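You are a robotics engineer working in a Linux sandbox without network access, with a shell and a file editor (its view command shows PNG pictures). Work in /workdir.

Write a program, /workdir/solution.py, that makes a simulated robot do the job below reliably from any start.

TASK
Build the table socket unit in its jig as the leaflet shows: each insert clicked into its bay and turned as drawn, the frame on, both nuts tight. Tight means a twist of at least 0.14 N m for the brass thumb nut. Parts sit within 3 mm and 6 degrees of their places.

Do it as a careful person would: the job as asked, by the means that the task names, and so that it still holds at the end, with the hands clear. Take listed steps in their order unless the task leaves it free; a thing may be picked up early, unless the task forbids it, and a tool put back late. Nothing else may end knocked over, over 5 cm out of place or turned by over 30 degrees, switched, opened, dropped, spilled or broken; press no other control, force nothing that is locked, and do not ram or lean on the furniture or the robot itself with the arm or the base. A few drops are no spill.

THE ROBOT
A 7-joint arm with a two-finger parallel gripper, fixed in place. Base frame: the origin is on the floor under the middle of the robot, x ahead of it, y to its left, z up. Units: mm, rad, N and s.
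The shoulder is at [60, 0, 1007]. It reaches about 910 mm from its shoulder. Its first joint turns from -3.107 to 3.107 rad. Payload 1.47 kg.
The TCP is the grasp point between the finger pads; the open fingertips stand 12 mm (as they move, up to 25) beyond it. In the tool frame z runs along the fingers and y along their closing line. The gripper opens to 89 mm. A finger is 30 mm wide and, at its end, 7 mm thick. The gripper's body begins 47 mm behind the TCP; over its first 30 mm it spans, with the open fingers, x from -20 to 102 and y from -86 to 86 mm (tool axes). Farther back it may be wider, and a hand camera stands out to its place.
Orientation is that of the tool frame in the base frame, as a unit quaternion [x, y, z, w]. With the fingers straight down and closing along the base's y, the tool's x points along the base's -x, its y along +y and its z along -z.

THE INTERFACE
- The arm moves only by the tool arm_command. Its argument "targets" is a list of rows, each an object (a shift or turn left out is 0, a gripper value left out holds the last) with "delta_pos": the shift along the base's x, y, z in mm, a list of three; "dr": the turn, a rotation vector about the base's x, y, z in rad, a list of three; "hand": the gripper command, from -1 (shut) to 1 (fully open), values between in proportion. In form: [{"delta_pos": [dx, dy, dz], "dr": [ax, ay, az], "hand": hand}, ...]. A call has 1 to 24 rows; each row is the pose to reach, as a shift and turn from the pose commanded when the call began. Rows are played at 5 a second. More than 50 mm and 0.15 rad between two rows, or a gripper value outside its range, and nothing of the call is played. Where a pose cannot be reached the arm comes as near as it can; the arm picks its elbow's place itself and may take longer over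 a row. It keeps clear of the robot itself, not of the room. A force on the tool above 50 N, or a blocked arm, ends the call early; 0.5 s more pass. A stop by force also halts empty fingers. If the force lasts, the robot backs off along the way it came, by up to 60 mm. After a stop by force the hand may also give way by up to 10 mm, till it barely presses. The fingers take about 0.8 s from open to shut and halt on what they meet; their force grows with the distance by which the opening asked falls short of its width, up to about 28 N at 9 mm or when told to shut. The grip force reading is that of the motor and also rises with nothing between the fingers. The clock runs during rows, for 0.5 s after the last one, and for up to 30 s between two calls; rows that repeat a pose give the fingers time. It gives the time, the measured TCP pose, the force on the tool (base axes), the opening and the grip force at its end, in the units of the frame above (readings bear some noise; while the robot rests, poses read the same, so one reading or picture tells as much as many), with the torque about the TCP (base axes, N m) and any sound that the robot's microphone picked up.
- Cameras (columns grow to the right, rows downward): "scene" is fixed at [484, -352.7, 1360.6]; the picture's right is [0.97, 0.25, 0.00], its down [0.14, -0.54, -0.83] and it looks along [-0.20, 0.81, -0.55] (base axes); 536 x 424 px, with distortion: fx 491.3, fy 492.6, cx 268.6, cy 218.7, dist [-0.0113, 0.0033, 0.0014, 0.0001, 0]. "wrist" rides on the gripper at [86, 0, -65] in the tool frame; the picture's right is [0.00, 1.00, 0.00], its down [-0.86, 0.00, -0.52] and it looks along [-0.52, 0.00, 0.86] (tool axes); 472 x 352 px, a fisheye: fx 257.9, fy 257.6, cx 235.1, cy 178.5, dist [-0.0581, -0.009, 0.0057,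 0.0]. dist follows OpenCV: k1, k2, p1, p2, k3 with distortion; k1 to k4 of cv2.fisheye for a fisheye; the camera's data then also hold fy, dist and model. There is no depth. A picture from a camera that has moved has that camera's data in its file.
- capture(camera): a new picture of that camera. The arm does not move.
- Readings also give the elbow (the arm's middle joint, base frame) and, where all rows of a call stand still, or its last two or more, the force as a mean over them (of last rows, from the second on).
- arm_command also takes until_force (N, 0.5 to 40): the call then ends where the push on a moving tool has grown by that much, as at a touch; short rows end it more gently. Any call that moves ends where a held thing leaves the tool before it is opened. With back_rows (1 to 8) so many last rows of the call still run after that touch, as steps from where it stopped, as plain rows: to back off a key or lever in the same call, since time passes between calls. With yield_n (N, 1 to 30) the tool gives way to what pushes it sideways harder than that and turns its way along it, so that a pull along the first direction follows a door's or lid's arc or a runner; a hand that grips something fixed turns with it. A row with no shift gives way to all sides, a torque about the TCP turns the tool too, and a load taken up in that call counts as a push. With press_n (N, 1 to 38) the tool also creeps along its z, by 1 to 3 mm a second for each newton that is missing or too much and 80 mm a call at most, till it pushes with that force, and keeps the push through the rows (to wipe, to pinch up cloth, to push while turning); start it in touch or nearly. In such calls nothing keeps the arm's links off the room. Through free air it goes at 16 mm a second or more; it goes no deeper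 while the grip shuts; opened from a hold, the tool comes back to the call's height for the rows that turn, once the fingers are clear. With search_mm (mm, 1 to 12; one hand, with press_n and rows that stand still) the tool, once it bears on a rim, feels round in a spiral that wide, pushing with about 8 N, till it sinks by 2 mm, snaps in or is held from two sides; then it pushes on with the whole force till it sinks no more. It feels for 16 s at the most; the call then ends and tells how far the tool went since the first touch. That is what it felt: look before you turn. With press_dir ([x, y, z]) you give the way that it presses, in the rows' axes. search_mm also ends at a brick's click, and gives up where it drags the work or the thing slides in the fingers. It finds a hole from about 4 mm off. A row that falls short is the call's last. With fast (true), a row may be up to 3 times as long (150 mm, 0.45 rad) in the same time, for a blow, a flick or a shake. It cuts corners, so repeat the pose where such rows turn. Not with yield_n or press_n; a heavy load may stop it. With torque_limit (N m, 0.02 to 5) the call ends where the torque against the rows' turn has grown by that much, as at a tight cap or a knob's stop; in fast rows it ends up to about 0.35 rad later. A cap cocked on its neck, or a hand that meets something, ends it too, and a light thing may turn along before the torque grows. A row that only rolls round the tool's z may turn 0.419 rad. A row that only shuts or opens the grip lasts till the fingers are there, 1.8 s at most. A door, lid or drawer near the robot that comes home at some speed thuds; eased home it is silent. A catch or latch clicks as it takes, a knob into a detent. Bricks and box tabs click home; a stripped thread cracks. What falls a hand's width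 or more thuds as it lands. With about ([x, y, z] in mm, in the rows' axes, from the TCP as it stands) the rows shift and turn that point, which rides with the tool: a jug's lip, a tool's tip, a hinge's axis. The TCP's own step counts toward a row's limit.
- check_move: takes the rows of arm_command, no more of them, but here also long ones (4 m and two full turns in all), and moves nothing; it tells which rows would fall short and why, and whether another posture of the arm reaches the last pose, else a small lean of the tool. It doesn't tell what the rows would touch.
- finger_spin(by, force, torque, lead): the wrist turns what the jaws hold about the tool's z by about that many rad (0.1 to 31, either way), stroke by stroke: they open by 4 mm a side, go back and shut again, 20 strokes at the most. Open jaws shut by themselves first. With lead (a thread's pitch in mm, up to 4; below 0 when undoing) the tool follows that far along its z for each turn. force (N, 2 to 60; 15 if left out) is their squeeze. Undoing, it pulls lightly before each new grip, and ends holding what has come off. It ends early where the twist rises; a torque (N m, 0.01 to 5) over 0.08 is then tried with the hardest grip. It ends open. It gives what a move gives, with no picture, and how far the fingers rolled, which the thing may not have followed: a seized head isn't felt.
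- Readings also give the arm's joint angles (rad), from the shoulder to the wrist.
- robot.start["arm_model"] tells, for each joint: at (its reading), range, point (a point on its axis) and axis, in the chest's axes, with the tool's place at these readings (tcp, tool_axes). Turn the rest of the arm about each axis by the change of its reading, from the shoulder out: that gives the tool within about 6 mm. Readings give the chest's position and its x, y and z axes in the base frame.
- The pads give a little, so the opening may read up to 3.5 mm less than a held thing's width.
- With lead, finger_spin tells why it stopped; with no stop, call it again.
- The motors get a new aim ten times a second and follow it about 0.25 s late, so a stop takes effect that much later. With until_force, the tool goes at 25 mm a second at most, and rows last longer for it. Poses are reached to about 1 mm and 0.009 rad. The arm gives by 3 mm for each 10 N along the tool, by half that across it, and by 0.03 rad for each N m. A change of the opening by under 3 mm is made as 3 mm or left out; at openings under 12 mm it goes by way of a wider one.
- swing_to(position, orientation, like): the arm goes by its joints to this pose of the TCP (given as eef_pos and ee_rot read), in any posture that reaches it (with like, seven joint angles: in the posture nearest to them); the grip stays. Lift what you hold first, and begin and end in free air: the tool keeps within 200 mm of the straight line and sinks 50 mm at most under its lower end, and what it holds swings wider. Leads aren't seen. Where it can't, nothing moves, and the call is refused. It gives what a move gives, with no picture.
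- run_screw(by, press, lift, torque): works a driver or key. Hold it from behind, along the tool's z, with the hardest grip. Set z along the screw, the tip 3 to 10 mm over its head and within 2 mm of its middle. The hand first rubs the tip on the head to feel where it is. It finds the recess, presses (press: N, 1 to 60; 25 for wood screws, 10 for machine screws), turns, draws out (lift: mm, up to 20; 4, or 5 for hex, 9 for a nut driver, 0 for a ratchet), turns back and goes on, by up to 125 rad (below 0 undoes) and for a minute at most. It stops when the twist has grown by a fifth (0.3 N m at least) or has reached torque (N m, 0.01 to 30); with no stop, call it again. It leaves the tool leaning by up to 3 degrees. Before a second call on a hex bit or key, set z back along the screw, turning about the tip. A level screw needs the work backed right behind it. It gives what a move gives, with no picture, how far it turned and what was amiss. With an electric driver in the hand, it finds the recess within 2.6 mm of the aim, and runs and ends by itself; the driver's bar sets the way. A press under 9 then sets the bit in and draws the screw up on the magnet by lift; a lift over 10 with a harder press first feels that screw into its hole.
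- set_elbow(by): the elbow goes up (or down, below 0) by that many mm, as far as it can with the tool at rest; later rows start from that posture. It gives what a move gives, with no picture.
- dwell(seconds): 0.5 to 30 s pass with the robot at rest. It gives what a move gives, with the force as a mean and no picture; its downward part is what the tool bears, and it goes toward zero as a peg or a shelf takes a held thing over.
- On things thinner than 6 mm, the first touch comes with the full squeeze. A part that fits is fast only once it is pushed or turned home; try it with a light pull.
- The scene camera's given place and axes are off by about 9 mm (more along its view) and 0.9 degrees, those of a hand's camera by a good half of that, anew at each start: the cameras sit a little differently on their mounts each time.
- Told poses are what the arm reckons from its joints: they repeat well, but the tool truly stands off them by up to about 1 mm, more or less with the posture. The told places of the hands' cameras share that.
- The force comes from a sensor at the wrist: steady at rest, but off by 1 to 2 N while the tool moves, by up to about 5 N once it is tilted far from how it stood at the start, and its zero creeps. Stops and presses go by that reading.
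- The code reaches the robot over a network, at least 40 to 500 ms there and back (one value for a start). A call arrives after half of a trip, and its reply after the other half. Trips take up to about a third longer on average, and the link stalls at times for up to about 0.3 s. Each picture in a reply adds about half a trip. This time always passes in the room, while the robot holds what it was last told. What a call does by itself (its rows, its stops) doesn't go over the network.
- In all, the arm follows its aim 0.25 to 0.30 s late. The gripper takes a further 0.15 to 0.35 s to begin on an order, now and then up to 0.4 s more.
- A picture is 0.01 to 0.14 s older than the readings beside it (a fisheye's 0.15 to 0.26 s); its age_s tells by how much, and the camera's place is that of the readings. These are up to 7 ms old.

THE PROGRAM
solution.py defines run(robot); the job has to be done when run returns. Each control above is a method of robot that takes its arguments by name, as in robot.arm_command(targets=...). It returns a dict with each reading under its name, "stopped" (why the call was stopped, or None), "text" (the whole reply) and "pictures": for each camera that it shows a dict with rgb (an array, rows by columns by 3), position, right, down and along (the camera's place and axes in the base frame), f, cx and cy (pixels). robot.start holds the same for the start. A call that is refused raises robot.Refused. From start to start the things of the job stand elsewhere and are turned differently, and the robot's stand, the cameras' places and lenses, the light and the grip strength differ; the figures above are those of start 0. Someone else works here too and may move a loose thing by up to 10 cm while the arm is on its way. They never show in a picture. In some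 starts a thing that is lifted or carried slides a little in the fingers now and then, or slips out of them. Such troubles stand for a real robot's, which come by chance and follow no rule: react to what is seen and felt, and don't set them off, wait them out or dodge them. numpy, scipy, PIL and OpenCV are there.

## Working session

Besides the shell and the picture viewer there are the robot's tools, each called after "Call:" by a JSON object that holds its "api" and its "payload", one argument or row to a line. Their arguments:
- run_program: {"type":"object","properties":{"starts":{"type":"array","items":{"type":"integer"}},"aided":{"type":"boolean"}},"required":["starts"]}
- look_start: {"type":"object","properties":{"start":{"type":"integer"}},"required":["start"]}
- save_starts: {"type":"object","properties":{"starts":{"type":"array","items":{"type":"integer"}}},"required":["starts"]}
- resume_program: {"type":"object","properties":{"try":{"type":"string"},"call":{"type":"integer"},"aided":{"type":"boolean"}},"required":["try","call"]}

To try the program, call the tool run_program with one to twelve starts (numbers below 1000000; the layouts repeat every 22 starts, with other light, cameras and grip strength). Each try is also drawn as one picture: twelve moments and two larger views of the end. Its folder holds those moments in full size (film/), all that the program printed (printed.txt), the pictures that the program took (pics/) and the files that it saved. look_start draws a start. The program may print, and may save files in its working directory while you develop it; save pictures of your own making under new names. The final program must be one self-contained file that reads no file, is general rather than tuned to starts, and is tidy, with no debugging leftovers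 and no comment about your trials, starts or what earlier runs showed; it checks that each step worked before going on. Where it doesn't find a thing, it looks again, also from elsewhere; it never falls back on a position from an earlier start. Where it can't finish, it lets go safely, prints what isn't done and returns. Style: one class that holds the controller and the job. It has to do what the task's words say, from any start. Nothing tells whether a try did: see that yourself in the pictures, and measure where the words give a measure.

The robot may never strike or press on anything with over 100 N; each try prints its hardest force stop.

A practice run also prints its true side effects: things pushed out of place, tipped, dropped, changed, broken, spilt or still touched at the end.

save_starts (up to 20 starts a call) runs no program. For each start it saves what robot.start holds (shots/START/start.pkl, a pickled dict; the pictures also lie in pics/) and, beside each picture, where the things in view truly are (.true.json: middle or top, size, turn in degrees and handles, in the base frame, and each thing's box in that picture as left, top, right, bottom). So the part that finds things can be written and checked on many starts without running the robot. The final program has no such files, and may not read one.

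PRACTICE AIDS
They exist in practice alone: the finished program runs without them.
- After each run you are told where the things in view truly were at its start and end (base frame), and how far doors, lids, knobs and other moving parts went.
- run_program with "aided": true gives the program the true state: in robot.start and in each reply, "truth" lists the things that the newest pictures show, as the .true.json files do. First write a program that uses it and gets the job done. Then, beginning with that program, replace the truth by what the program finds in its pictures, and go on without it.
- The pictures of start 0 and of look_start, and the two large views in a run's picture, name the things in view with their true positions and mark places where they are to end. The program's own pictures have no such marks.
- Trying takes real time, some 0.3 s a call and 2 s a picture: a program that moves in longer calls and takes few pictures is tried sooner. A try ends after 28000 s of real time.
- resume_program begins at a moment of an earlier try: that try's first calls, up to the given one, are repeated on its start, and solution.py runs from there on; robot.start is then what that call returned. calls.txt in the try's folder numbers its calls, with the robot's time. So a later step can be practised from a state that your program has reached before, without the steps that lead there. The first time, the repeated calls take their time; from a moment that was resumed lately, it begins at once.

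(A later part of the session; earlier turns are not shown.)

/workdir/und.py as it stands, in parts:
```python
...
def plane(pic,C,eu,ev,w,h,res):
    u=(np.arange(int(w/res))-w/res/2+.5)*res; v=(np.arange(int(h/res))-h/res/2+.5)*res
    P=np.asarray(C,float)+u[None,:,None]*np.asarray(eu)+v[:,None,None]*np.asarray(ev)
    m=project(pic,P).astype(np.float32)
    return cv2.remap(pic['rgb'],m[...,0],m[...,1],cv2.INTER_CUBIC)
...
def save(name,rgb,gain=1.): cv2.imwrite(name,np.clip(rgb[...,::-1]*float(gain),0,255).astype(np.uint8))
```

```bash
cd /workdir && ls && cat lib.py && cat und.py && cat kin.py && cat ik.py
```

```text
__pycache__
coarse.py
ik.py
kin.py
lib.py
mont.py
pics
runs
shots
solution.py
start0
tab.py
tmp
und.py
import numpy as np, pickle, cv2
np.set_printoptions(suppress=True,linewidth=200,precision=2)
from scipy.spatial.transform import Rotation as Rot
CAM_P=np.array([86.,0,-65]); 
def unit(v): v=np.asarray(v,float); return v/np.linalg.norm(v)
def rz(a): return Rot.from_rotvec([0,0,a]).as_matrix()
DOWN=np.diag([-1.,1,-1])
CAM_R=np.array([[0,1,0],[-0.8557,0,-0.5175],[-0.5175,0,0.8557]]).T  # columns right, down, along in tool
class Arm:
    def __init__(s,robot):
        s.r=robot; s.last=robot.start; s.sync(); s.n=0; s.log=[]
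    def sync(s):
        s.p=np.array(s.last['eef_pos'],float); s.R=Rot.from_quat(s.last['ee_rot']).as_matrix()
    def meas(s): return np.array(s.last['eef_pos'],float), Rot.from_quat(s.last['ee_rot']).as_matrix()
    def show(s,tag=''):
        l=s.last
        print(tag,'t',l['clock'],'p',l['eef_pos'],'cmd',s.p.round(1),'F',l['force'],'M',l['moment'],'w',l['grip_width'],l['finger_force'],'stop',l['stopped'],'q',l['joint angles'])
    def move(s,p=None,R=None,hand=None,step=45,rstep=0.14,hold=0,**kw):
        p=s.p if p is None else np.asarray(p,float); R=s.R if R is None else R
        while True:
            d=p-s.p; w=Rot.from_matrix(R@s.R.T).as_rotvec()
            n=max(1,int(np.ceil(max(np.linalg.norm(d)/step,np.linalg.norm(w)/rstep))))
            m=min(n,24-hold)
            rows=[dict(delta_pos=(d*k/n).tolist(),dr=(w*k/n).tolist()) for k in range(1,m+1)]
            if m==n: rows+=[dict(rows[-1]) for _ in range(hold)]
            if hand is not None:
                for r in rows: r['hand']=hand
            s.last=s.r.arm_command(targets=rows,**kw)
            if s.last['stopped']:
                s.sync(); return s.last
            s.p=s.p+d*m/n; s.R=Rot.from_rotvec(w*m/n).as_matrix()@s.R
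            if m==n: return s.last
    def swing(s,p,R,like=None):
        kw={} if like is None else dict(like=list(like))
        s.last=s.r.swing_to(position=list(map(float,p)),orientation=Rot.from_matrix(R).as_quat().tolist(),**kw); s.sync()
    def shot(s,name,cam='wrist'):
        r=s.r.capture(camera=cam); pic=r['pictures'][cam]
        pickle.dump(dict(pic=pic,eef=r.get('eef_pos'),rot=r.get('ee_rot'),truth=r.get('truth'),w=r.get('grip_width')),open(f'{name}.pkl','wb'))
        return r
    def look_pose(s,target,along,dist,up=(0,0,1)):
        a=unit(along); right=unit(np.cross(a,up)); down=np.cross(a,right)
        Rc=np.array([right,down,a]).T; R=Rot.from_matrix(Rc@CAM_R.T).as_matrix()
        c=np.asarray(target)-a*dist
        return c-R@CAM_P,R
def tool(yaw,tilt=0.):
    "tool x (camera side) points horizontally along yaw; tilt>0: camera on top"
    return rz(yaw)@Rot.from_rotvec([0,-tilt,0]).as_matrix()@np.diag([1.,-1,-1])
def brief(A,tag):
    l=A.last; p=np.array(l['eef_pos'])
    extra=[x for x in l['text'].split('\n') if not x.split(':')[0] in ('clock','eef_pos','ee_rot','force','mean force','moment','grip_width','finger_force','joint angles','elbow','chest position','chest axes',"joints allow a turn about the tool's z of")]
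    print(tag,'t',l['clock'],'p',A.loc(p).round(1),'c',A.loc(A.p).round(1),'F',l['force'],'M',l['moment'],'w',l['grip_width'],l['finger_force'],[e[:150] for e in extra])
Arm.loc=lambda s,p:np.asarray(p)
import numpy as np, cv2, pickle
def project(pic,P):
    d=np.asarray(P,float)-pic['position']
    x=d@pic['right']; y=d@pic['down']; z=d@pic['along']
    k=pic['dist']
    if pic['model']=='fisheye':
        r=np.hypot(x,y)+1e-9; th=np.arctan2(r,z); t2=th*th
        s=th*(1+t2*(k[0]+t2*(k[1]+t2*(k[2]+t2*k[3]))))/r
        return np.stack([pic['f']*x*s+pic['cx'],pic['fy']*y*s+pic['cy']],-1)
    x=x/z;y=y/z;r2=x*x+y*y; s=1+r2*(k[0]+r2*(k[1]+r2*k[4]))
    return np.stack([pic['f']*(x*s+2*k[2]*x*y+k[3]*(r2+2*x*x))+pic['cx'],pic['fy']*(y*s+k[2]*(r2+2*y*y)+2*k[3]*x*y)+pic['cy']],-1)
def plane(pic,C,eu,ev,w,h,res):
    u=(np.arange(int(w/res))-w/res/2+.5)*res; v=(np.arange(int(h/res))-h/res/2+.5)*res
    P=np.asarray(C,float)+u[None,:,None]*np.asarray(eu)+v[:,None,None]*np.asarray(ev)
    m=project(pic,P).astype(np.float32)
    return cv2.remap(pic['rgb'],m[...,0],m[...,1],cv2.INTER_CUBIC)
def persp(pic,f=600,w=900,h=700):
    return plane(pic,pic['position']+pic['along']*f,pic['right'],pic['down'],w,h,1.)
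def save(name,rgb,gain=1.): cv2.imwrite(name,np.clip(rgb[...,::-1]*float(gain),0,255).astype(np.uint8))
import numpy as np, pickle
from scipy.spatial.transform import Rotation as Rot
def rotm(a,t):
    K=np.array([[0,-a[2],a[1]],[a[2],0,-a[0]],[-a[1],a[0],0]]); return np.eye(3)+np.sin(t)*K+(1-np.cos(t))*K@K
class Kin:
    def __init__(s,start):
        m=start['arm_model']; s.at=np.array(m['at']); s.rng=np.array(m['range'])
        C=np.array(start['chest axes']).T; o=np.array(start['chest position'])
        s.pt=np.array(m['point'])@C.T+o; s.ax=np.array(m['axis'])@C.T; s.ax/=np.linalg.norm(s.ax,axis=1)[:,None]
        s.tcp=C@np.array(m['tcp'])+o; s.Rt=C@np.array(m['tool_axes']).T
    def fk(s,q):
        R=np.eye(3); t=np.zeros(3); P=[];Ax=[]
        for i in range(7):
            p=R@s.pt[i]+t; a=R@s.ax[i]; P.append(p); Ax.append(a)
            Ri=rotm(a,q[i]-s.at[i]); R=Ri@R; t=Ri@(t-p)+p
        return R@s.tcp+t,R@s.Rt,np.array(P),np.array(Ax)
import numpy as np, pickle, json, time
from kin import Kin
from lib import tool
def spin(axis,angle):
    "batch rotation matrices about one axis"
    K=np.cross(np.eye(3),axis)
    a=np.asarray(angle)[...,None,None]
    return np.eye(3)+np.sin(a)*K+(1-np.cos(a))*(K@K)
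def forward(K,q):
    R=np.broadcast_to(np.eye(3),(len(q),3,3)); t=np.zeros((len(q),3)); P=[];A=[]
    for i in range(7):
        p=R@K.pt[i]+t; P.append(p); A.append(R@K.ax[i])
        R=R@spin(K.ax[i],q[:,i]-K.at[i]); t=p-R@K.pt[i]
    return R@K.tcp+t,R@K.Rt,np.stack(P,1),np.stack(A,1)
def solve(K,P,R):
    az=np.arctan2(P[:,1]-K.pt[0,1],P[:,0]-K.pt[0,0]); yaw=np.arctan2(R[:,0,1],-R[:,1,1])
    q=np.tile([0,0.6,0,1.7,0,0.9,0.],(len(P),1)); q[:,0]=az; q[:,6]=(az-yaw+np.pi)%(2*np.pi)-np.pi
    free=[0,1,3,4,5,6]
    for it in range(30):
        p,r,J,A=forward(K,q)
        e=np.hstack([(P-p)/250,0.5*np.cross(r,R,axis=1).sum(2)])
        M=np.concatenate([np.cross(A,p[:,None]-J)/250,A],2)[:,free]
        d=np.linalg.solve(M@M.transpose(0,2,1)+0.003*np.eye(6),M@e[...,None])[...,0]
        q[:,free]+=d*np.minimum(1,0.3/(abs(d).max(1,keepdims=True)+1e-9))
        q[:,3]=np.maximum(q[:,3],0.55)
    return q,np.linalg.norm(e,axis=1)*250,J
if __name__=='__main__':
  for i in range(22):
    s=pickle.load(open(f'shots/{i}/start.pkl','rb')); K=Kin(s); th={}
    for c in ('scene','wrist'):
        for t in json.load(open(f'shots/{i}/pics/000_{c}.true.json'))['things']: th[(t['name'],tuple(t['centre']))]=t
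    for t in th.values():
        if not any(k in t['name'] for k in('insert','thumb','frame')): continue
        c=np.array(t['centre']); r=np.hypot(c[0]-60,c[1])
        if r<690: continue
        cand=[(k,tl) for tl in range(-35,60,5) for k in range(4)]
        R=np.array([tool(np.radians(t['yaw']+90*k),np.radians(tl)) for k,tl in cand]); P=c+[0,0,3]-R[:,:,2]*23.5
        q,e,J=solve(K,P,R)
        ok=[(cand[j],round(q[j,3],2),round(q[j,5],2),round(q[j,6],2)) for j in np.argsort([abs(x[1]) for x in cand],kind='stable') if e[j]<1 and q[j,3]>0.7]
        print(i,t['name'][:6],round(r),'rel yaw',round((t['yaw']-np.degrees(np.arctan2(c[1],c[0]-60)))%90),len(ok),[tuple(map(lambda v:v if isinstance(v,tuple) else float(v),o)) for o in ok[:2]])
```

```bash
cd /workdir && cat coarse.py && cat solution.py && cat mont.py && cat tab.py && ls runs runs/011_start0
```

```text
import numpy as np, cv2, pickle, json, time
from und import *
def find_jig(pic,centre,span,heights,res=3.):
    lg=np.log(cv2.GaussianBlur(pic['rgb'].astype(np.float32)+4,(0,0),0.6))
    lum=lg.mean(2); blue=(np.clip((lg[...,2]-lg[...,0]-0.45)*3,0,1)*(lg[...,2]>lg[...,1]+0.15)).astype(np.float32)
    n=int(span/res); k=np.arange(-n,n+1)*res; X,Y=np.meshgrid(k+centre[0],k+centre[1]); out=[]
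    def top(im,z,fill):
        P=np.stack([X,Y,np.full_like(X,z)],-1); m=project(pic,P).astype(np.float32)
        m[(P-pic['position'])@pic['along']<50]=-9
        return cv2.remap(im,m[...,0],m[...,1],1,borderValue=fill)
    def mean(im,l,w,du=0,dv=0):
        return np.roll(cv2.blur(im,(int(l/res)|1,int(w/res)|1)),(-round(dv/res),-round(du/res)),(0,1))
    for z in heights:
        L0=top(lum,z,float(np.median(lum))); B0=top(blue,z-25,0)
        for yaw in range(0,180,4):
            M=cv2.getRotationMatrix2D((n,n),yaw,1)
            L=cv2.warpAffine(L0,M,L0.shape,borderMode=cv2.BORDER_REPLICATE); B=cv2.warpAffine(B0,M,L0.shape)
            rim=np.minimum(np.minimum(mean(L,20,46,111),mean(L,20,46,-111)),np.minimum(mean(L,184,8,0,28),mean(L,184,8,0,-28)))
            c=np.clip(rim-mean(L,184,38),0,1.2)
            b=np.minimum((mean(B,36,84,122)+mean(B,36,84,-122))/0.12,1)
            s=c*(0.3+b); j,i=np.unravel_index(s.argmax(),s.shape); a=np.radians(yaw); u,v=k[i],k[j]
            out.append((float(s[j,i]),centre[0]+u*np.cos(a)-v*np.sin(a),centre[1]+u*np.sin(a)+v*np.cos(a),z,yaw))
    out.sort(reverse=True); return out
if __name__=='__main__':
  for i in range(22):
    s=pickle.load(open(f'shots/{i}/start.pkl','rb')); t=time.time()
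    o=find_jig(s['pictures']['scene'],(350,100),750,range(705,856,25))
    H=[(t['centre'],t['yaw']) for c in('scene','wrist') for t in json.load(open(f'shots/{i}/pics/000_{c}.true.json'))['things'] if t['name']=='socket housing']
    far=[x for x in o if np.hypot(x[1]-o[0][1],x[2]-o[0][2])>250][:1]
    print(i,np.round(o[0],2).tolist(),'at780',np.round([x for x in o if x[3]==780][0],1).tolist(),H[:1],np.round(far,1).tolist(),round(time.time()-t,1),flush=True)
import sys; sys.path.insert(0,'/workdir')
from lib import *
from coarse import find_jig
from ik import solve
from kin import Kin
rad=np.radians
def run(robot):
    A=Arm(robot); K=Kin(robot.start); things={}
    def note(tr):
        for t in tr or []:
            k=t['name']
            if 'thumb' in k:
                old=[x for x in things if 'thumb' in x and np.hypot(*(np.array(things[x]['centre'])-t['centre'])[:2])<5]
                k=old[0] if old else k+str(sum('thumb' in x for x in things))
            things[k]=t
    pickle.dump(robot.start['pictures']['scene'],open('scene.pkl','wb'))
    note(robot.start['truth'])
    o=find_jig(robot.start['pictures']['scene'],(350,100),750,[780])[0]
    Y=rad(-45) if abs(o[4]-135)<20 else rad(-90); RH=rz(Y); H0=np.array([o[1],o[2],740.])
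    H=lambda x,y,z:H0+RH@[x,y,z]
    def go(p,R,name):
        q,e,J=solve(K,np.array([p]),np.array([R]))
        try: A.swing(p,R,q[0].tolist())
        except robot.Refused as ex: print('refused',name,ex); return
        A.move(p,R,hold=2); r=A.shot(name); note(r['truth'])
    for n,x in (('s1',40),('s0',-220),('s2',300)):
        go(H(x,-130,280),tool(Y+rad(90),rad(31)),n)
    if 'socket housing' in things: H0[:2]=things['socket housing']['centre'][:2]
    A.move(H(0,-50,200),tool(Y+rad(90)))
    go(H(0,-20,150),tool(Y+rad(90)),'c0')
    go(H(50,0,135),tool(Y+rad(0)),'c1')
    go(H(0,0,135),tool(Y+rad(-55)),'c2')
    go(H(-50,0,135),tool(Y+rad(180)),'c3')
    A.move(A.p+[0,0,50])
    for k in sorted(things,key=lambda k:(RH.T@things[k]['centre'])[0]):
        t=things[k]
        if not any(s in k for s in('insert','thumb','frame')): continue
        c=np.array(t['centre']); rng=np.random.default_rng(abs(int(c[0])))
        cand=[(j,tl) for tl in (0,10,-10,20,-20,30,-30,40) for j in rng.permutation(4)]
        R=np.array([tool(rad(t['yaw']+90*j),rad(tl)) for j,tl in cand]); P=np.array([c+[0,0,95]]*len(cand))
        q,e,J=solve(K,P,R)
        for j in range(len(cand)):
            cam=RH.T@(P[j]+R[j]@[110,0,-65]-H0); side=max((RH.T@(P[j]+R[j]@[0,s*90,-50]-H0))[1] for s in(1,-1)); w=RH.T@(P[j]-R[j][:,2]*247-H0)
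            if e[j]<1 and q[j,3]>0.75 and abs(q[j,6])<2.8 and (max(cam[1],side,w[1]-50)<185 or (min(abs(cam[0]),abs(w[0]))>300 and max(cam[1],side)<300)):
                A.move(np.r_[A.p[:2],880]); go(P[j],R[j],'p_'+k.replace(' ','_')); break
        else: print('no view',k)
    pickle.dump(things,open('things.pkl','wb'))
import pickle, numpy as np, cv2, json
for part,(a,b) in enumerate([(0,6),(6,12),(12,18),(18,22)]):
    ims=[]
    for i in range(a,b):
        s=pickle.load(open(f'shots/{i}/start.pkl','rb'))
        im=s['pictures']['scene']['rgb'][:,:,::-1].copy()
        im=cv2.resize(im,(536,424))
        cv2.putText(im,str(i),(5,25),0,0.9,(0,255,255),2)
        ims.append(im)
    while len(ims)<6: ims.append(np.zeros_like(ims[0]))
    cv2.imwrite(f'tmp/m{part}.png',np.vstack([np.hstack(ims[:3]),np.hstack(ims[3:])]))
for i in range(22):
    s=pickle.load(open(f'shots/{i}/start.pkl','rb'))
    th={}
    for c in ('scene','wrist'):
        for t in json.load(open(f'shots/{i}/pics/000_{c}.true.json'))['things']:
            th[(t['name'],tuple(t['centre']))]=t
    print('==',i,s['eef_pos'],s['pictures']['scene']['position'],s['pictures']['scene']['rgb'].shape,s['pictures']['wrist']['rgb'].shape, s['chest position'])
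    if i<4:
      for k in sorted(th):
        t=th[k]; print('   ',t['name'],t['centre'],t['size'],t['yaw'],t['tilt'],t['foot_top_z'])
import pickle, numpy as np, json
for i in range(22):
    s=pickle.load(open(f'shots/{i}/start.pkl','rb'))
    th={}
    for c in ('scene','wrist'):
        for t in json.load(open(f'shots/{i}/pics/000_{c}.true.json'))['things']:
            th[(t['name'],tuple(t['centre']))]=t
    H=[t for t in th.values() if t['name']=='socket housing']
    if not H: print(i,'no housing',[(t['name'],t['centre'],t['yaw']) for t in th.values()]); continue
    H=H[0]
    a=np.radians(H['yaw']); R=np.array([[np.cos(a),np.sin(a)],[-np.sin(a),np.cos(a)]])
    out=[]
    for k in sorted(th):
        t=th[k]
        if t is H: continue
        p=R@(np.array(t['centre'][:2])-H['centre'][:2])
        nm=t['name'].split()[0][:5]
        out.append(f"{nm}({p[0]:.0f},{p[1]:.0f},{t['centre'][2]:.0f}|{(t['yaw']-H['yaw']+180)%360-180:.0f}{'' if t['tilt']==0 else 'T' if t['tilt']==90 else '?'+str(t['tilt'])})")
    rb=R@(np.array([60,0])-H['centre'][:2])
    print(i,H['centre'],H['yaw'],'shoulder',rb.round(),'\n    ',' '.join(out))
runs:
002_start1
004_start1
005_start1
006_start6
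007_start6
008_start6
009_start6
010_start6
011_start0
011_start13
011_start16
011_start2
011_start3
011_start5
012_start1
012_start11
012_start14
012_start16
012_start17
012_start19
012_start20
012_start4
012_start7
012_start8

runs/011_start0:
c0.pkl
c1.pkl
c2.pkl
c3.pkl
calls.txt
film
film.png
p_black_charging_insert.pkl
p_blue_network_insert.pkl
p_brass_thumb_nut0.pkl
p_brass_thumb_nut1.pkl
p_face_frame.pkl
p_green_audio_insert.pkl
p_red_mains_insert.pkl
p_white_mains_insert.pkl
p_yellow_video_insert.pkl
pics
printed.txt
s0.pkl
s1.pkl
s2.pkl
scene.pkl
solution.py
things.pkl
```

View /workdir/start0/pics/000_scene.png

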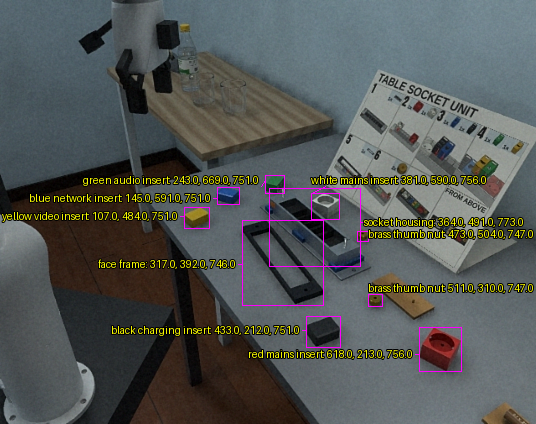

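```bash
cd /workdir && cat > tmp/v1.py <<'E'
import pickle,sys,numpy as np,cv2,glob
d=sys.argv[1]; names=sys.argv[2].split(',')
ims=[]
for n in names:
    f=glob.glob(f'runs/*{d}/{n}*.pkl')[0]
    ims.append(pickle.load(open(f,'rb'))['pic']['rgb'][...,::-1])
while len(ims)%3: ims.append(ims[0]*0)
cv2.imwrite('tmp/v.png',np.vstack([np.hstack(ims[i:i+3]) for i in range(0,len(ims),3)]))
E
python tmp/v1.py 011_start0 s0,s1,s2,c0,c1,c2,c3,p_black,p_blue; python -c "
import pickle
t=pickle.load(open('runs/011_start0/things.pkl','rb'))
for k,v in t.items(): print(k,v)
p=pickle.load(open('runs/011_start0/s1.pkl','rb'))['pic']
print({k:v for k,v in p.items() if k!='rgb'})
"
```

```text
face frame {'name': 'face frame', 'centre': [317.0, 392.0, 746.0], 'size': [252.0, 58.0, 12.0], 'yaw': -51.0, 'tilt': 0, 'foot_top_z': [740.0, 752.0]}
white mains insert {'name': 'white mains insert', 'centre': [381.0, 590.0, 756.0], 'size': [45.0, 45.0, 32.0], 'yaw': -27.0, 'tilt': 0, 'foot_top_z': [740.0, 772.0]}
black charging insert {'name': 'black charging insert', 'centre': [433.0, 212.0, 751.0], 'size': [22.0, 45.0, 32.0], 'yaw': 129.0, 'tilt': 90, 'foot_top_z': [740.0, 762.0]}
blue network insert {'name': 'blue network insert', 'centre': [145.0, 591.0, 751.0], 'size': [22.0, 45.0, 32.0], 'yaw': 77.0, 'tilt': 90, 'foot_top_z': [740.0, 762.0]}
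yellow video insert {'name': 'yellow video insert', 'centre': [107.0, 484.0, 751.0], 'size': [22.0, 45.0, 32.0], 'yaw': 145.0, 'tilt': 90, 'foot_top_z': [740.0, 762.0]}
green audio insert {'name': 'green audio insert', 'centre': [243.0, 669.0, 751.0], 'size': [22.0, 45.0, 32.0], 'yaw': -10.0, 'tilt': 90, 'foot_top_z': [740.0, 762.0]}
red mains insert {'name': 'red mains insert', 'centre': [618.0, 213.0, 756.0], 'size': [45.0, 45.0, 32.0], 'yaw': 65.0, 'tilt': 0, 'foot_top_z': [740.0, 772.0]}
brass thumb nut0 {'name': 'brass thumb nut', 'centre': [473.0, 504.0, 747.0], 'size': [22.0, 22.0, 14.0], 'yaw': 134.0, 'tilt': 0, 'foot_top_z': [740.0, 754.0]}
brass thumb nut1 {'name': 'brass thumb nut', 'centre': [511.0, 310.0, 747.0], 'size': [22.0, 22.0, 14.0], 'yaw': -140.0, 'tilt': 0, 'foot_top_z': [740.0, 754.0]}
socket housing {'name': 'socket housing', 'centre': [364.0, 491.0, 773.0], 'size': [250.0, 56.0, 57.0], 'yaw': -45.0, 'tilt': 0, 'foot_top_z': [745.0, 802.0]}
nut board {'name': 'nut board', 'centre': [559.0, 339.0, 747.0], 'size': [110.0, 50.0, 15.0], 'yaw': -45.0, 'tilt': 0, 'foot_top_z': [740.0, 755.0]}
leaflet {'name': 'leaflet', 'centre': [1063.0, 130.0, 873.0], 'size': [420.0, 193.0, 265.0], 'yaw': -45.0, 'tilt': 0, 'foot_top_z': [740.0, 1005.0]}
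leaking brown cell {'name': 'leaking brown cell', 'centre': [725.0, 88.0, 762.0], 'size': [65.0, 16.0, 16.0], 'yaw': -45.0, 'tilt': 0, 'foot_top_z': [754.0, 770.0]}
cell rest {'name': 'cell rest', 'centre': [725.0, 88.0, 750.0], 'size': [100.0, 50.0, 20.0], 'yaw': -45.0, 'tilt': 0, 'foot_top_z': [740.0, 759.0]}
tumbler {'name': 'tumbler', 'centre': [28.0, 1032.0, 826.0], 'size': [80.0, 78.0, 92.0], 'yaw': 135.0, 'tilt': 0, 'foot_top_z': [780.0, 872.0]}
slim power pack {'name': 'slim power pack', 'centre': [873.0, -60.0, 753.0], 'size': [120.0, 54.0, 27.0], 'yaw': -45.0, 'tilt': 0, 'foot_top_z': [740.0, 767.0]}
{'position': array([ 331.1,  413. , 1119.9]), 'right': array([ 0.7091, -0.7051, -0.0014]), 'down': array([-7.051e-01, -7.091e-01, -7.000e-04]), 'along': array([-5.0e-04,  1.5e-03, -1.0e+00]), 'f': 257.9, 'cx': 235.1, 'cy': 178.5, 'fy': 257.6, 'dist': array([-0.0581, -0.009 ,  0.0057,  0.    ]), 'model': 'fisheye', 'age_s': 0.219}
```

View /workdir/tmp/v.png

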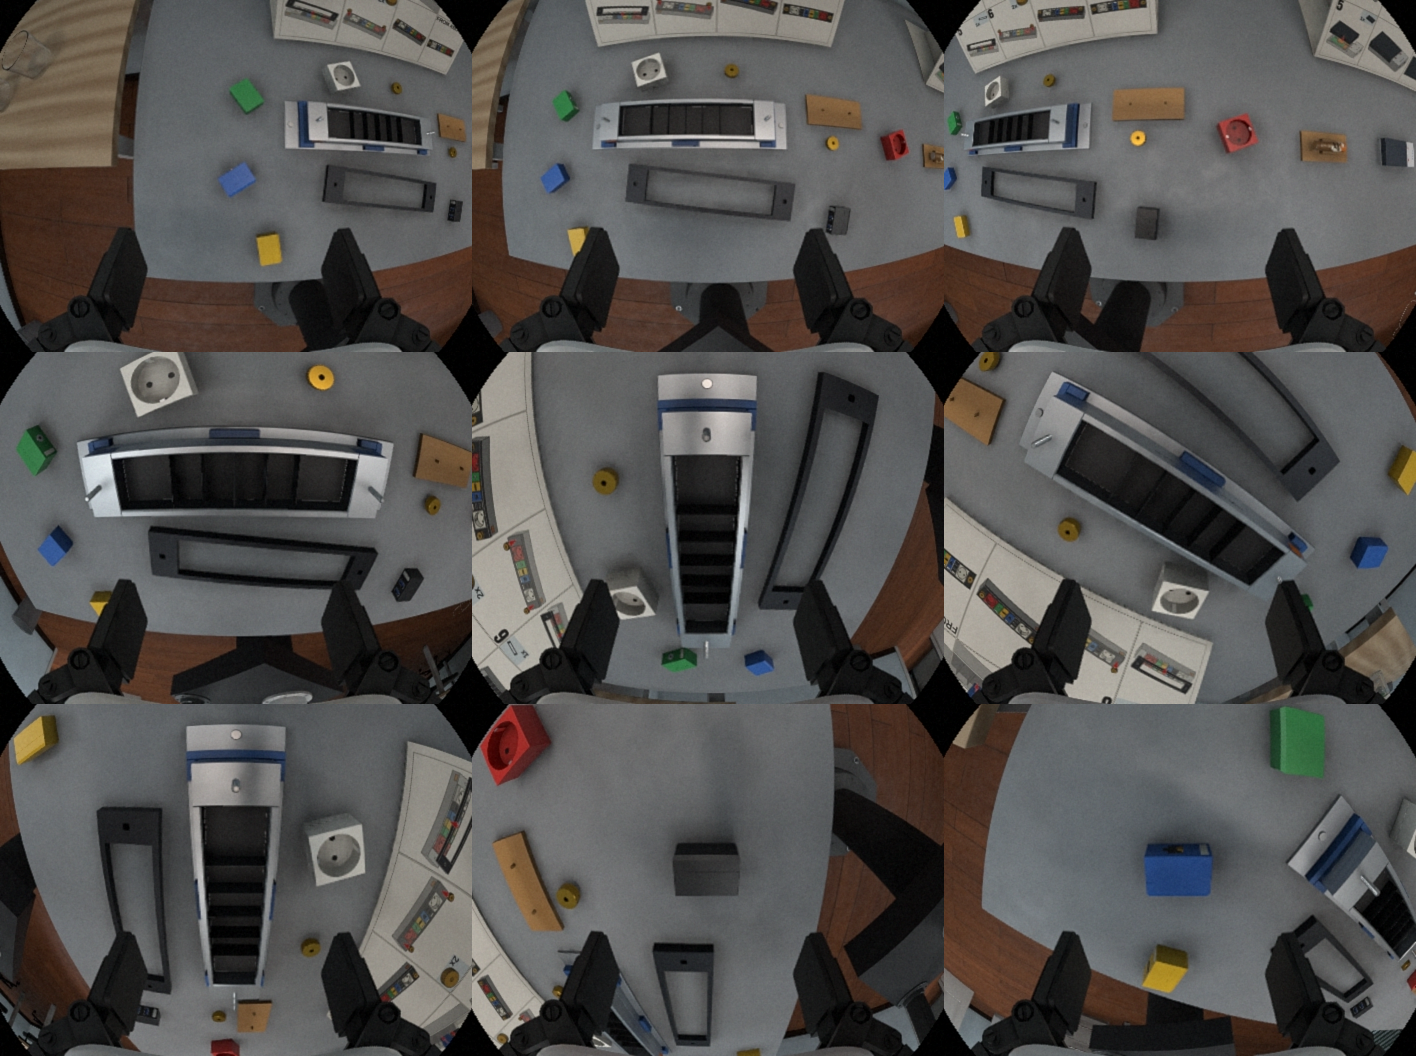

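```bash
cd /workdir && cat > tmp/v2.py <<'E'
import pickle,sys,numpy as np,cv2,glob
n=sys.argv[1]
ims=[]
for d in sorted(glob.glob('runs/01[12]_start*'),key=lambda s:int(s.split('start')[1])):
    f=glob.glob(f'{d}/{n}*.pkl')
    if not f: continue
    im=pickle.load(open(f[0],'rb'))['pic']['rgb'][...,::-1].copy()
    cv2.putText(im,d.split('start')[1],(5,25),0,0.9,(0,255,255),2)
    ims.append(im)
while len(ims)%4: ims.append(ims[0]*0)
cv2.imwrite('tmp/v.png',np.vstack([np.hstack(ims[i:i+4]) for i in range(0,len(ims),4)]))
E
python tmp/v2.py s1
```

```text
(no output)
```

View /workdir/tmp/v.png

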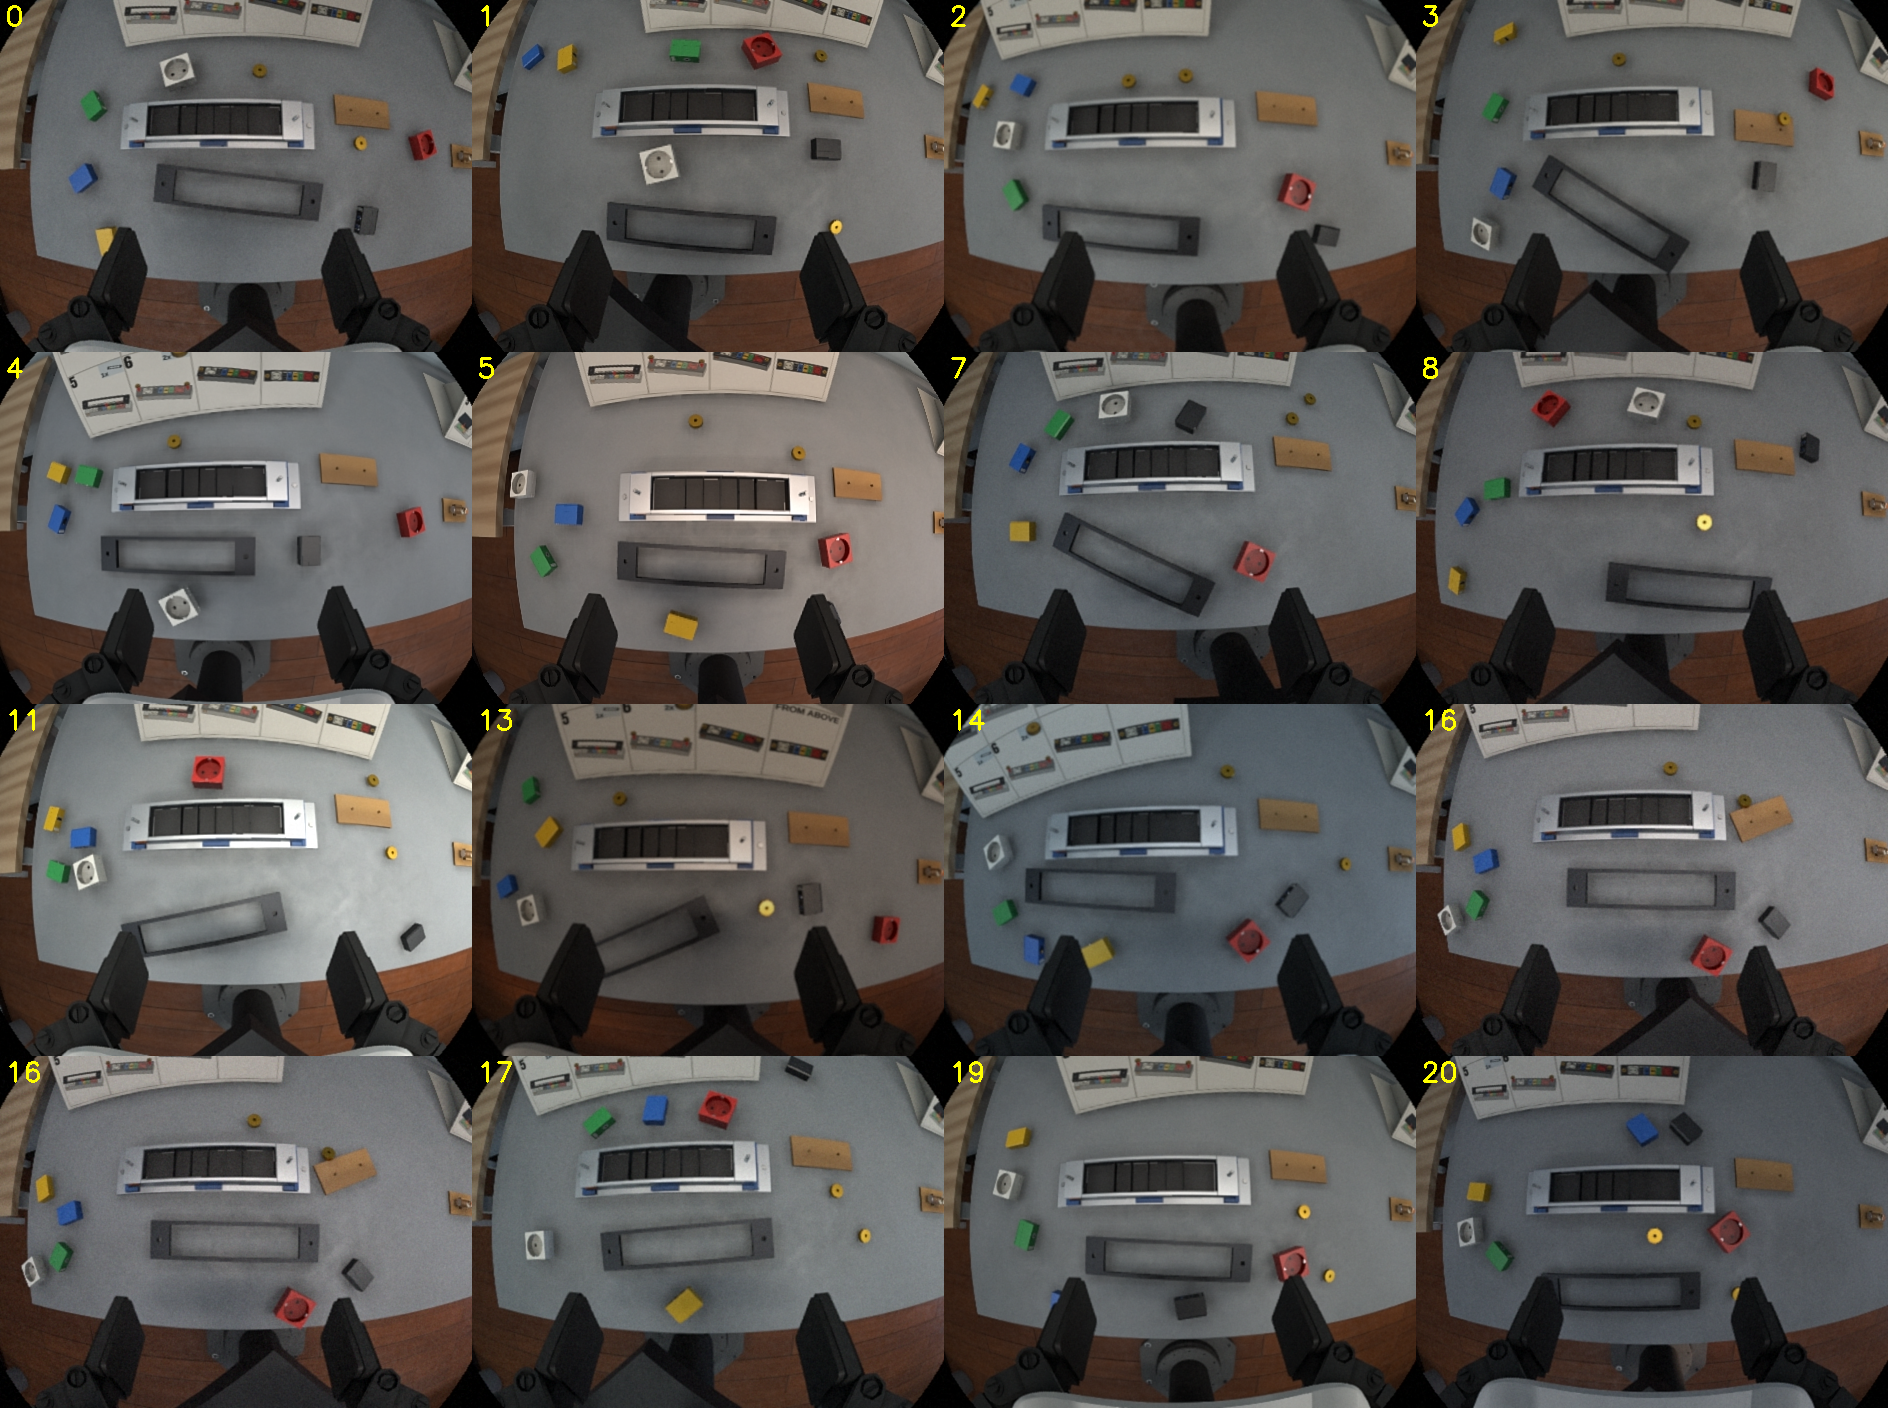

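```bash
cd /workdir && cat > tmp/v3.py <<'E'
import pickle,sys,numpy as np,cv2,glob
sys.path.insert(0,'.')
from und import *
d=glob.glob(f'runs/01[12]_start{sys.argv[1]}')[-1]
H=pickle.load(open(d+'/things.pkl','rb'))['socket housing']; a=np.radians(H['yaw'])
ex=np.array([np.cos(a),np.sin(a),0]); ey=np.array([-np.sin(a),np.cos(a),0])
ims=[]
for n in ('c0','c1','c2','c3'):
    p=pickle.load(open(f'{d}/{n}.pkl','rb'))['pic']
    ims.append(plane(p,[*H['centre'][:2],779],ex,-ey,340,80,0.22))
save('tmp/v.png',np.vstack(ims),1.3)
E
python tmp/v3.py 7
```

```text
(no output)
```

View /workdir/tmp/v.png

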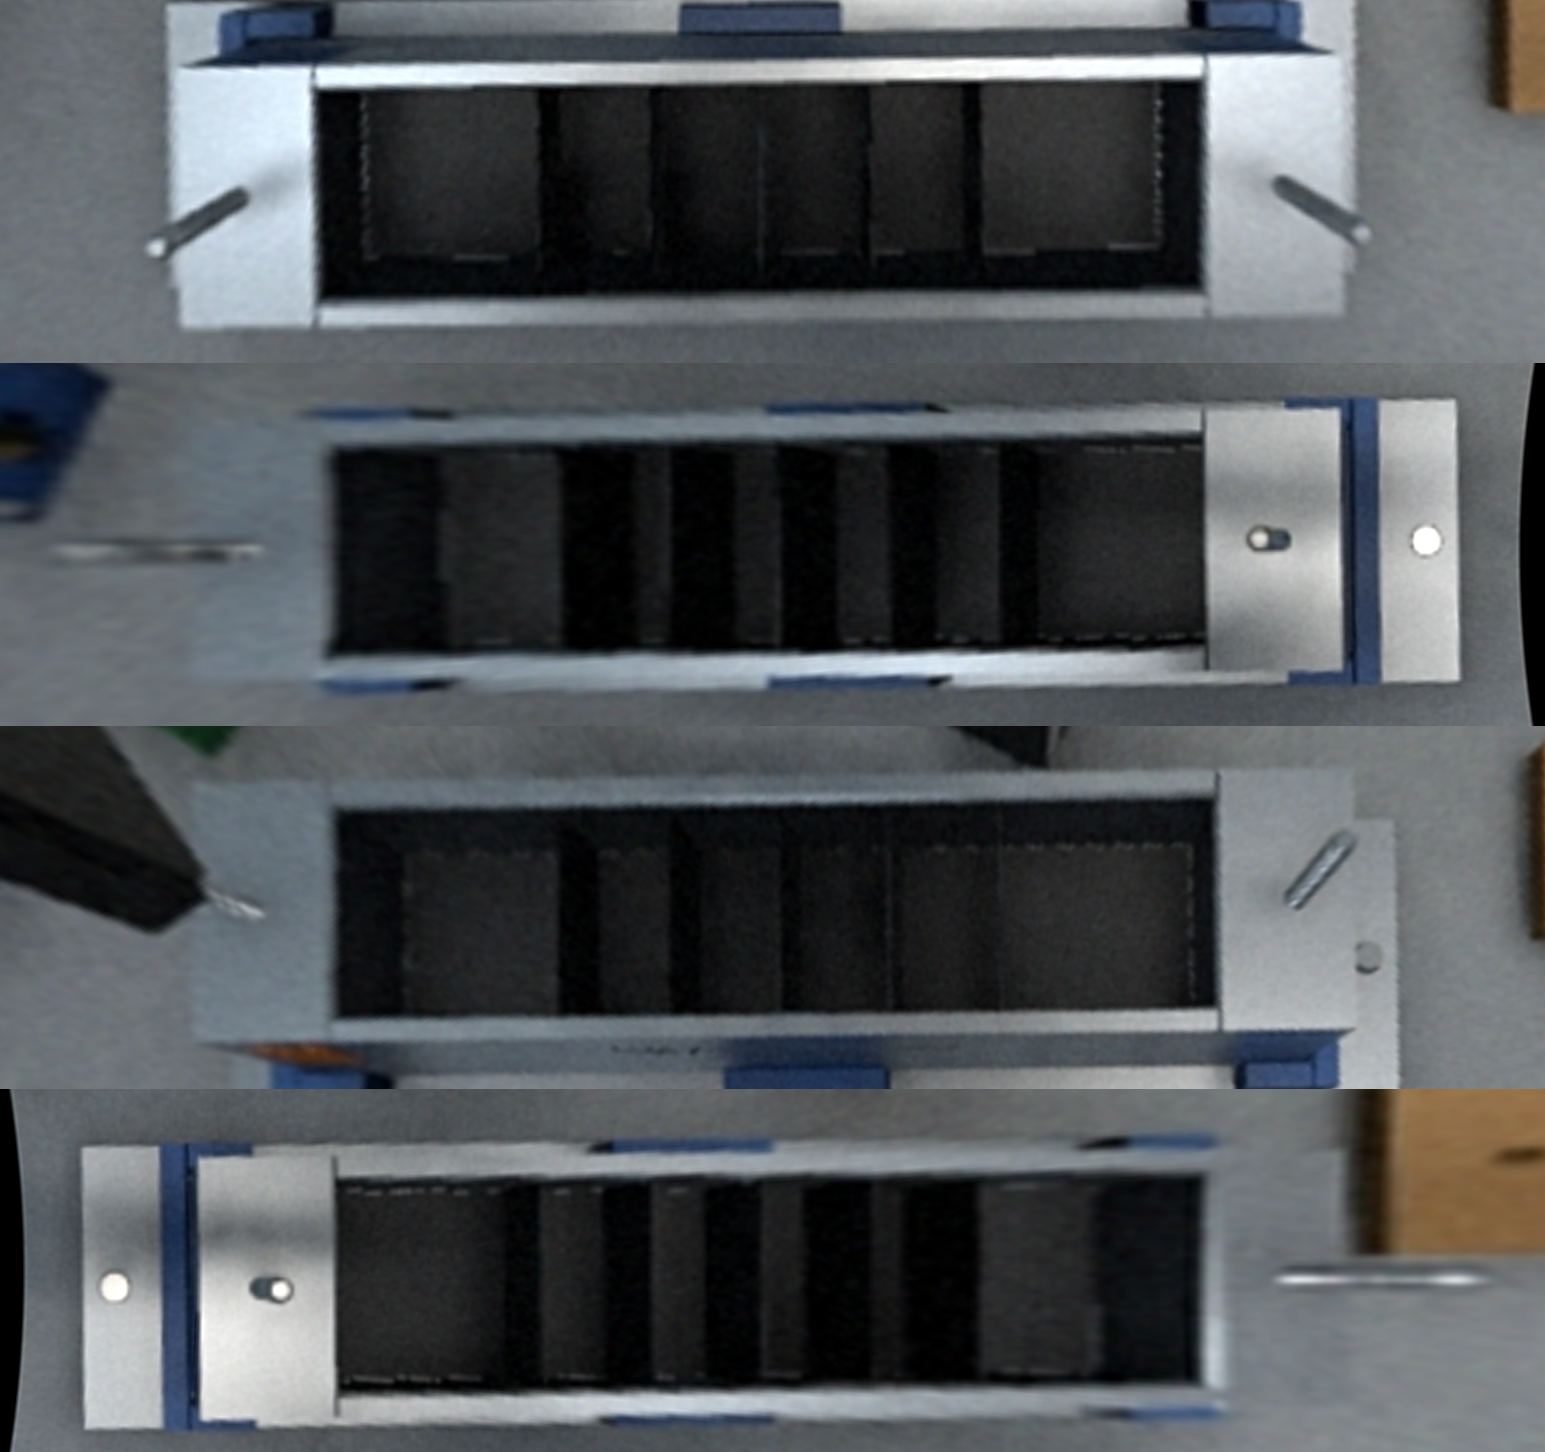

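```bash
cd /workdir && cp solution.py tmp/collector.py && cat > tmp/v4.py <<'E'
import pickle,sys,numpy as np,cv2,glob
n=sys.argv[1]; z=float(sys.argv[2]) if len(sys.argv)>2 else 2.4
ims=[]
for d in sorted(glob.glob('runs/01[12]_start*'),key=lambda s:int(s.split('start')[1])):
    f=glob.glob(f'{d}/{n}*.pkl')
    if not f or not glob.glob(d+'/things.pkl'): continue
    im=pickle.load(open(f[0],'rb'))['pic']['rgb'][110:225,175:295,::-1].copy()
    im=cv2.resize(im,None,fx=z,fy=z,interpolation=cv2.INTER_CUBIC)
    cv2.putText(im,d.split('start')[1],(5,25),0,0.9,(0,255,255),2)
    ims.append(im)
while len(ims)%5: ims.append(ims[0]*0)
cv2.imwrite('tmp/v.png',np.vstack([np.hstack(ims[i:i+5]) for i in range(0,len(ims),5)]))
E
python tmp/v4.py p_black; cp tmp/v.png tmp/va.png; python tmp/v4.py p_white; python -c "
import cv2,numpy as np
cv2.imwrite('tmp/v.png',np.vstack([cv2.imread('tmp/va.png'),cv2.imread('tmp/v.png')]))"
```

```text
(no output)
```

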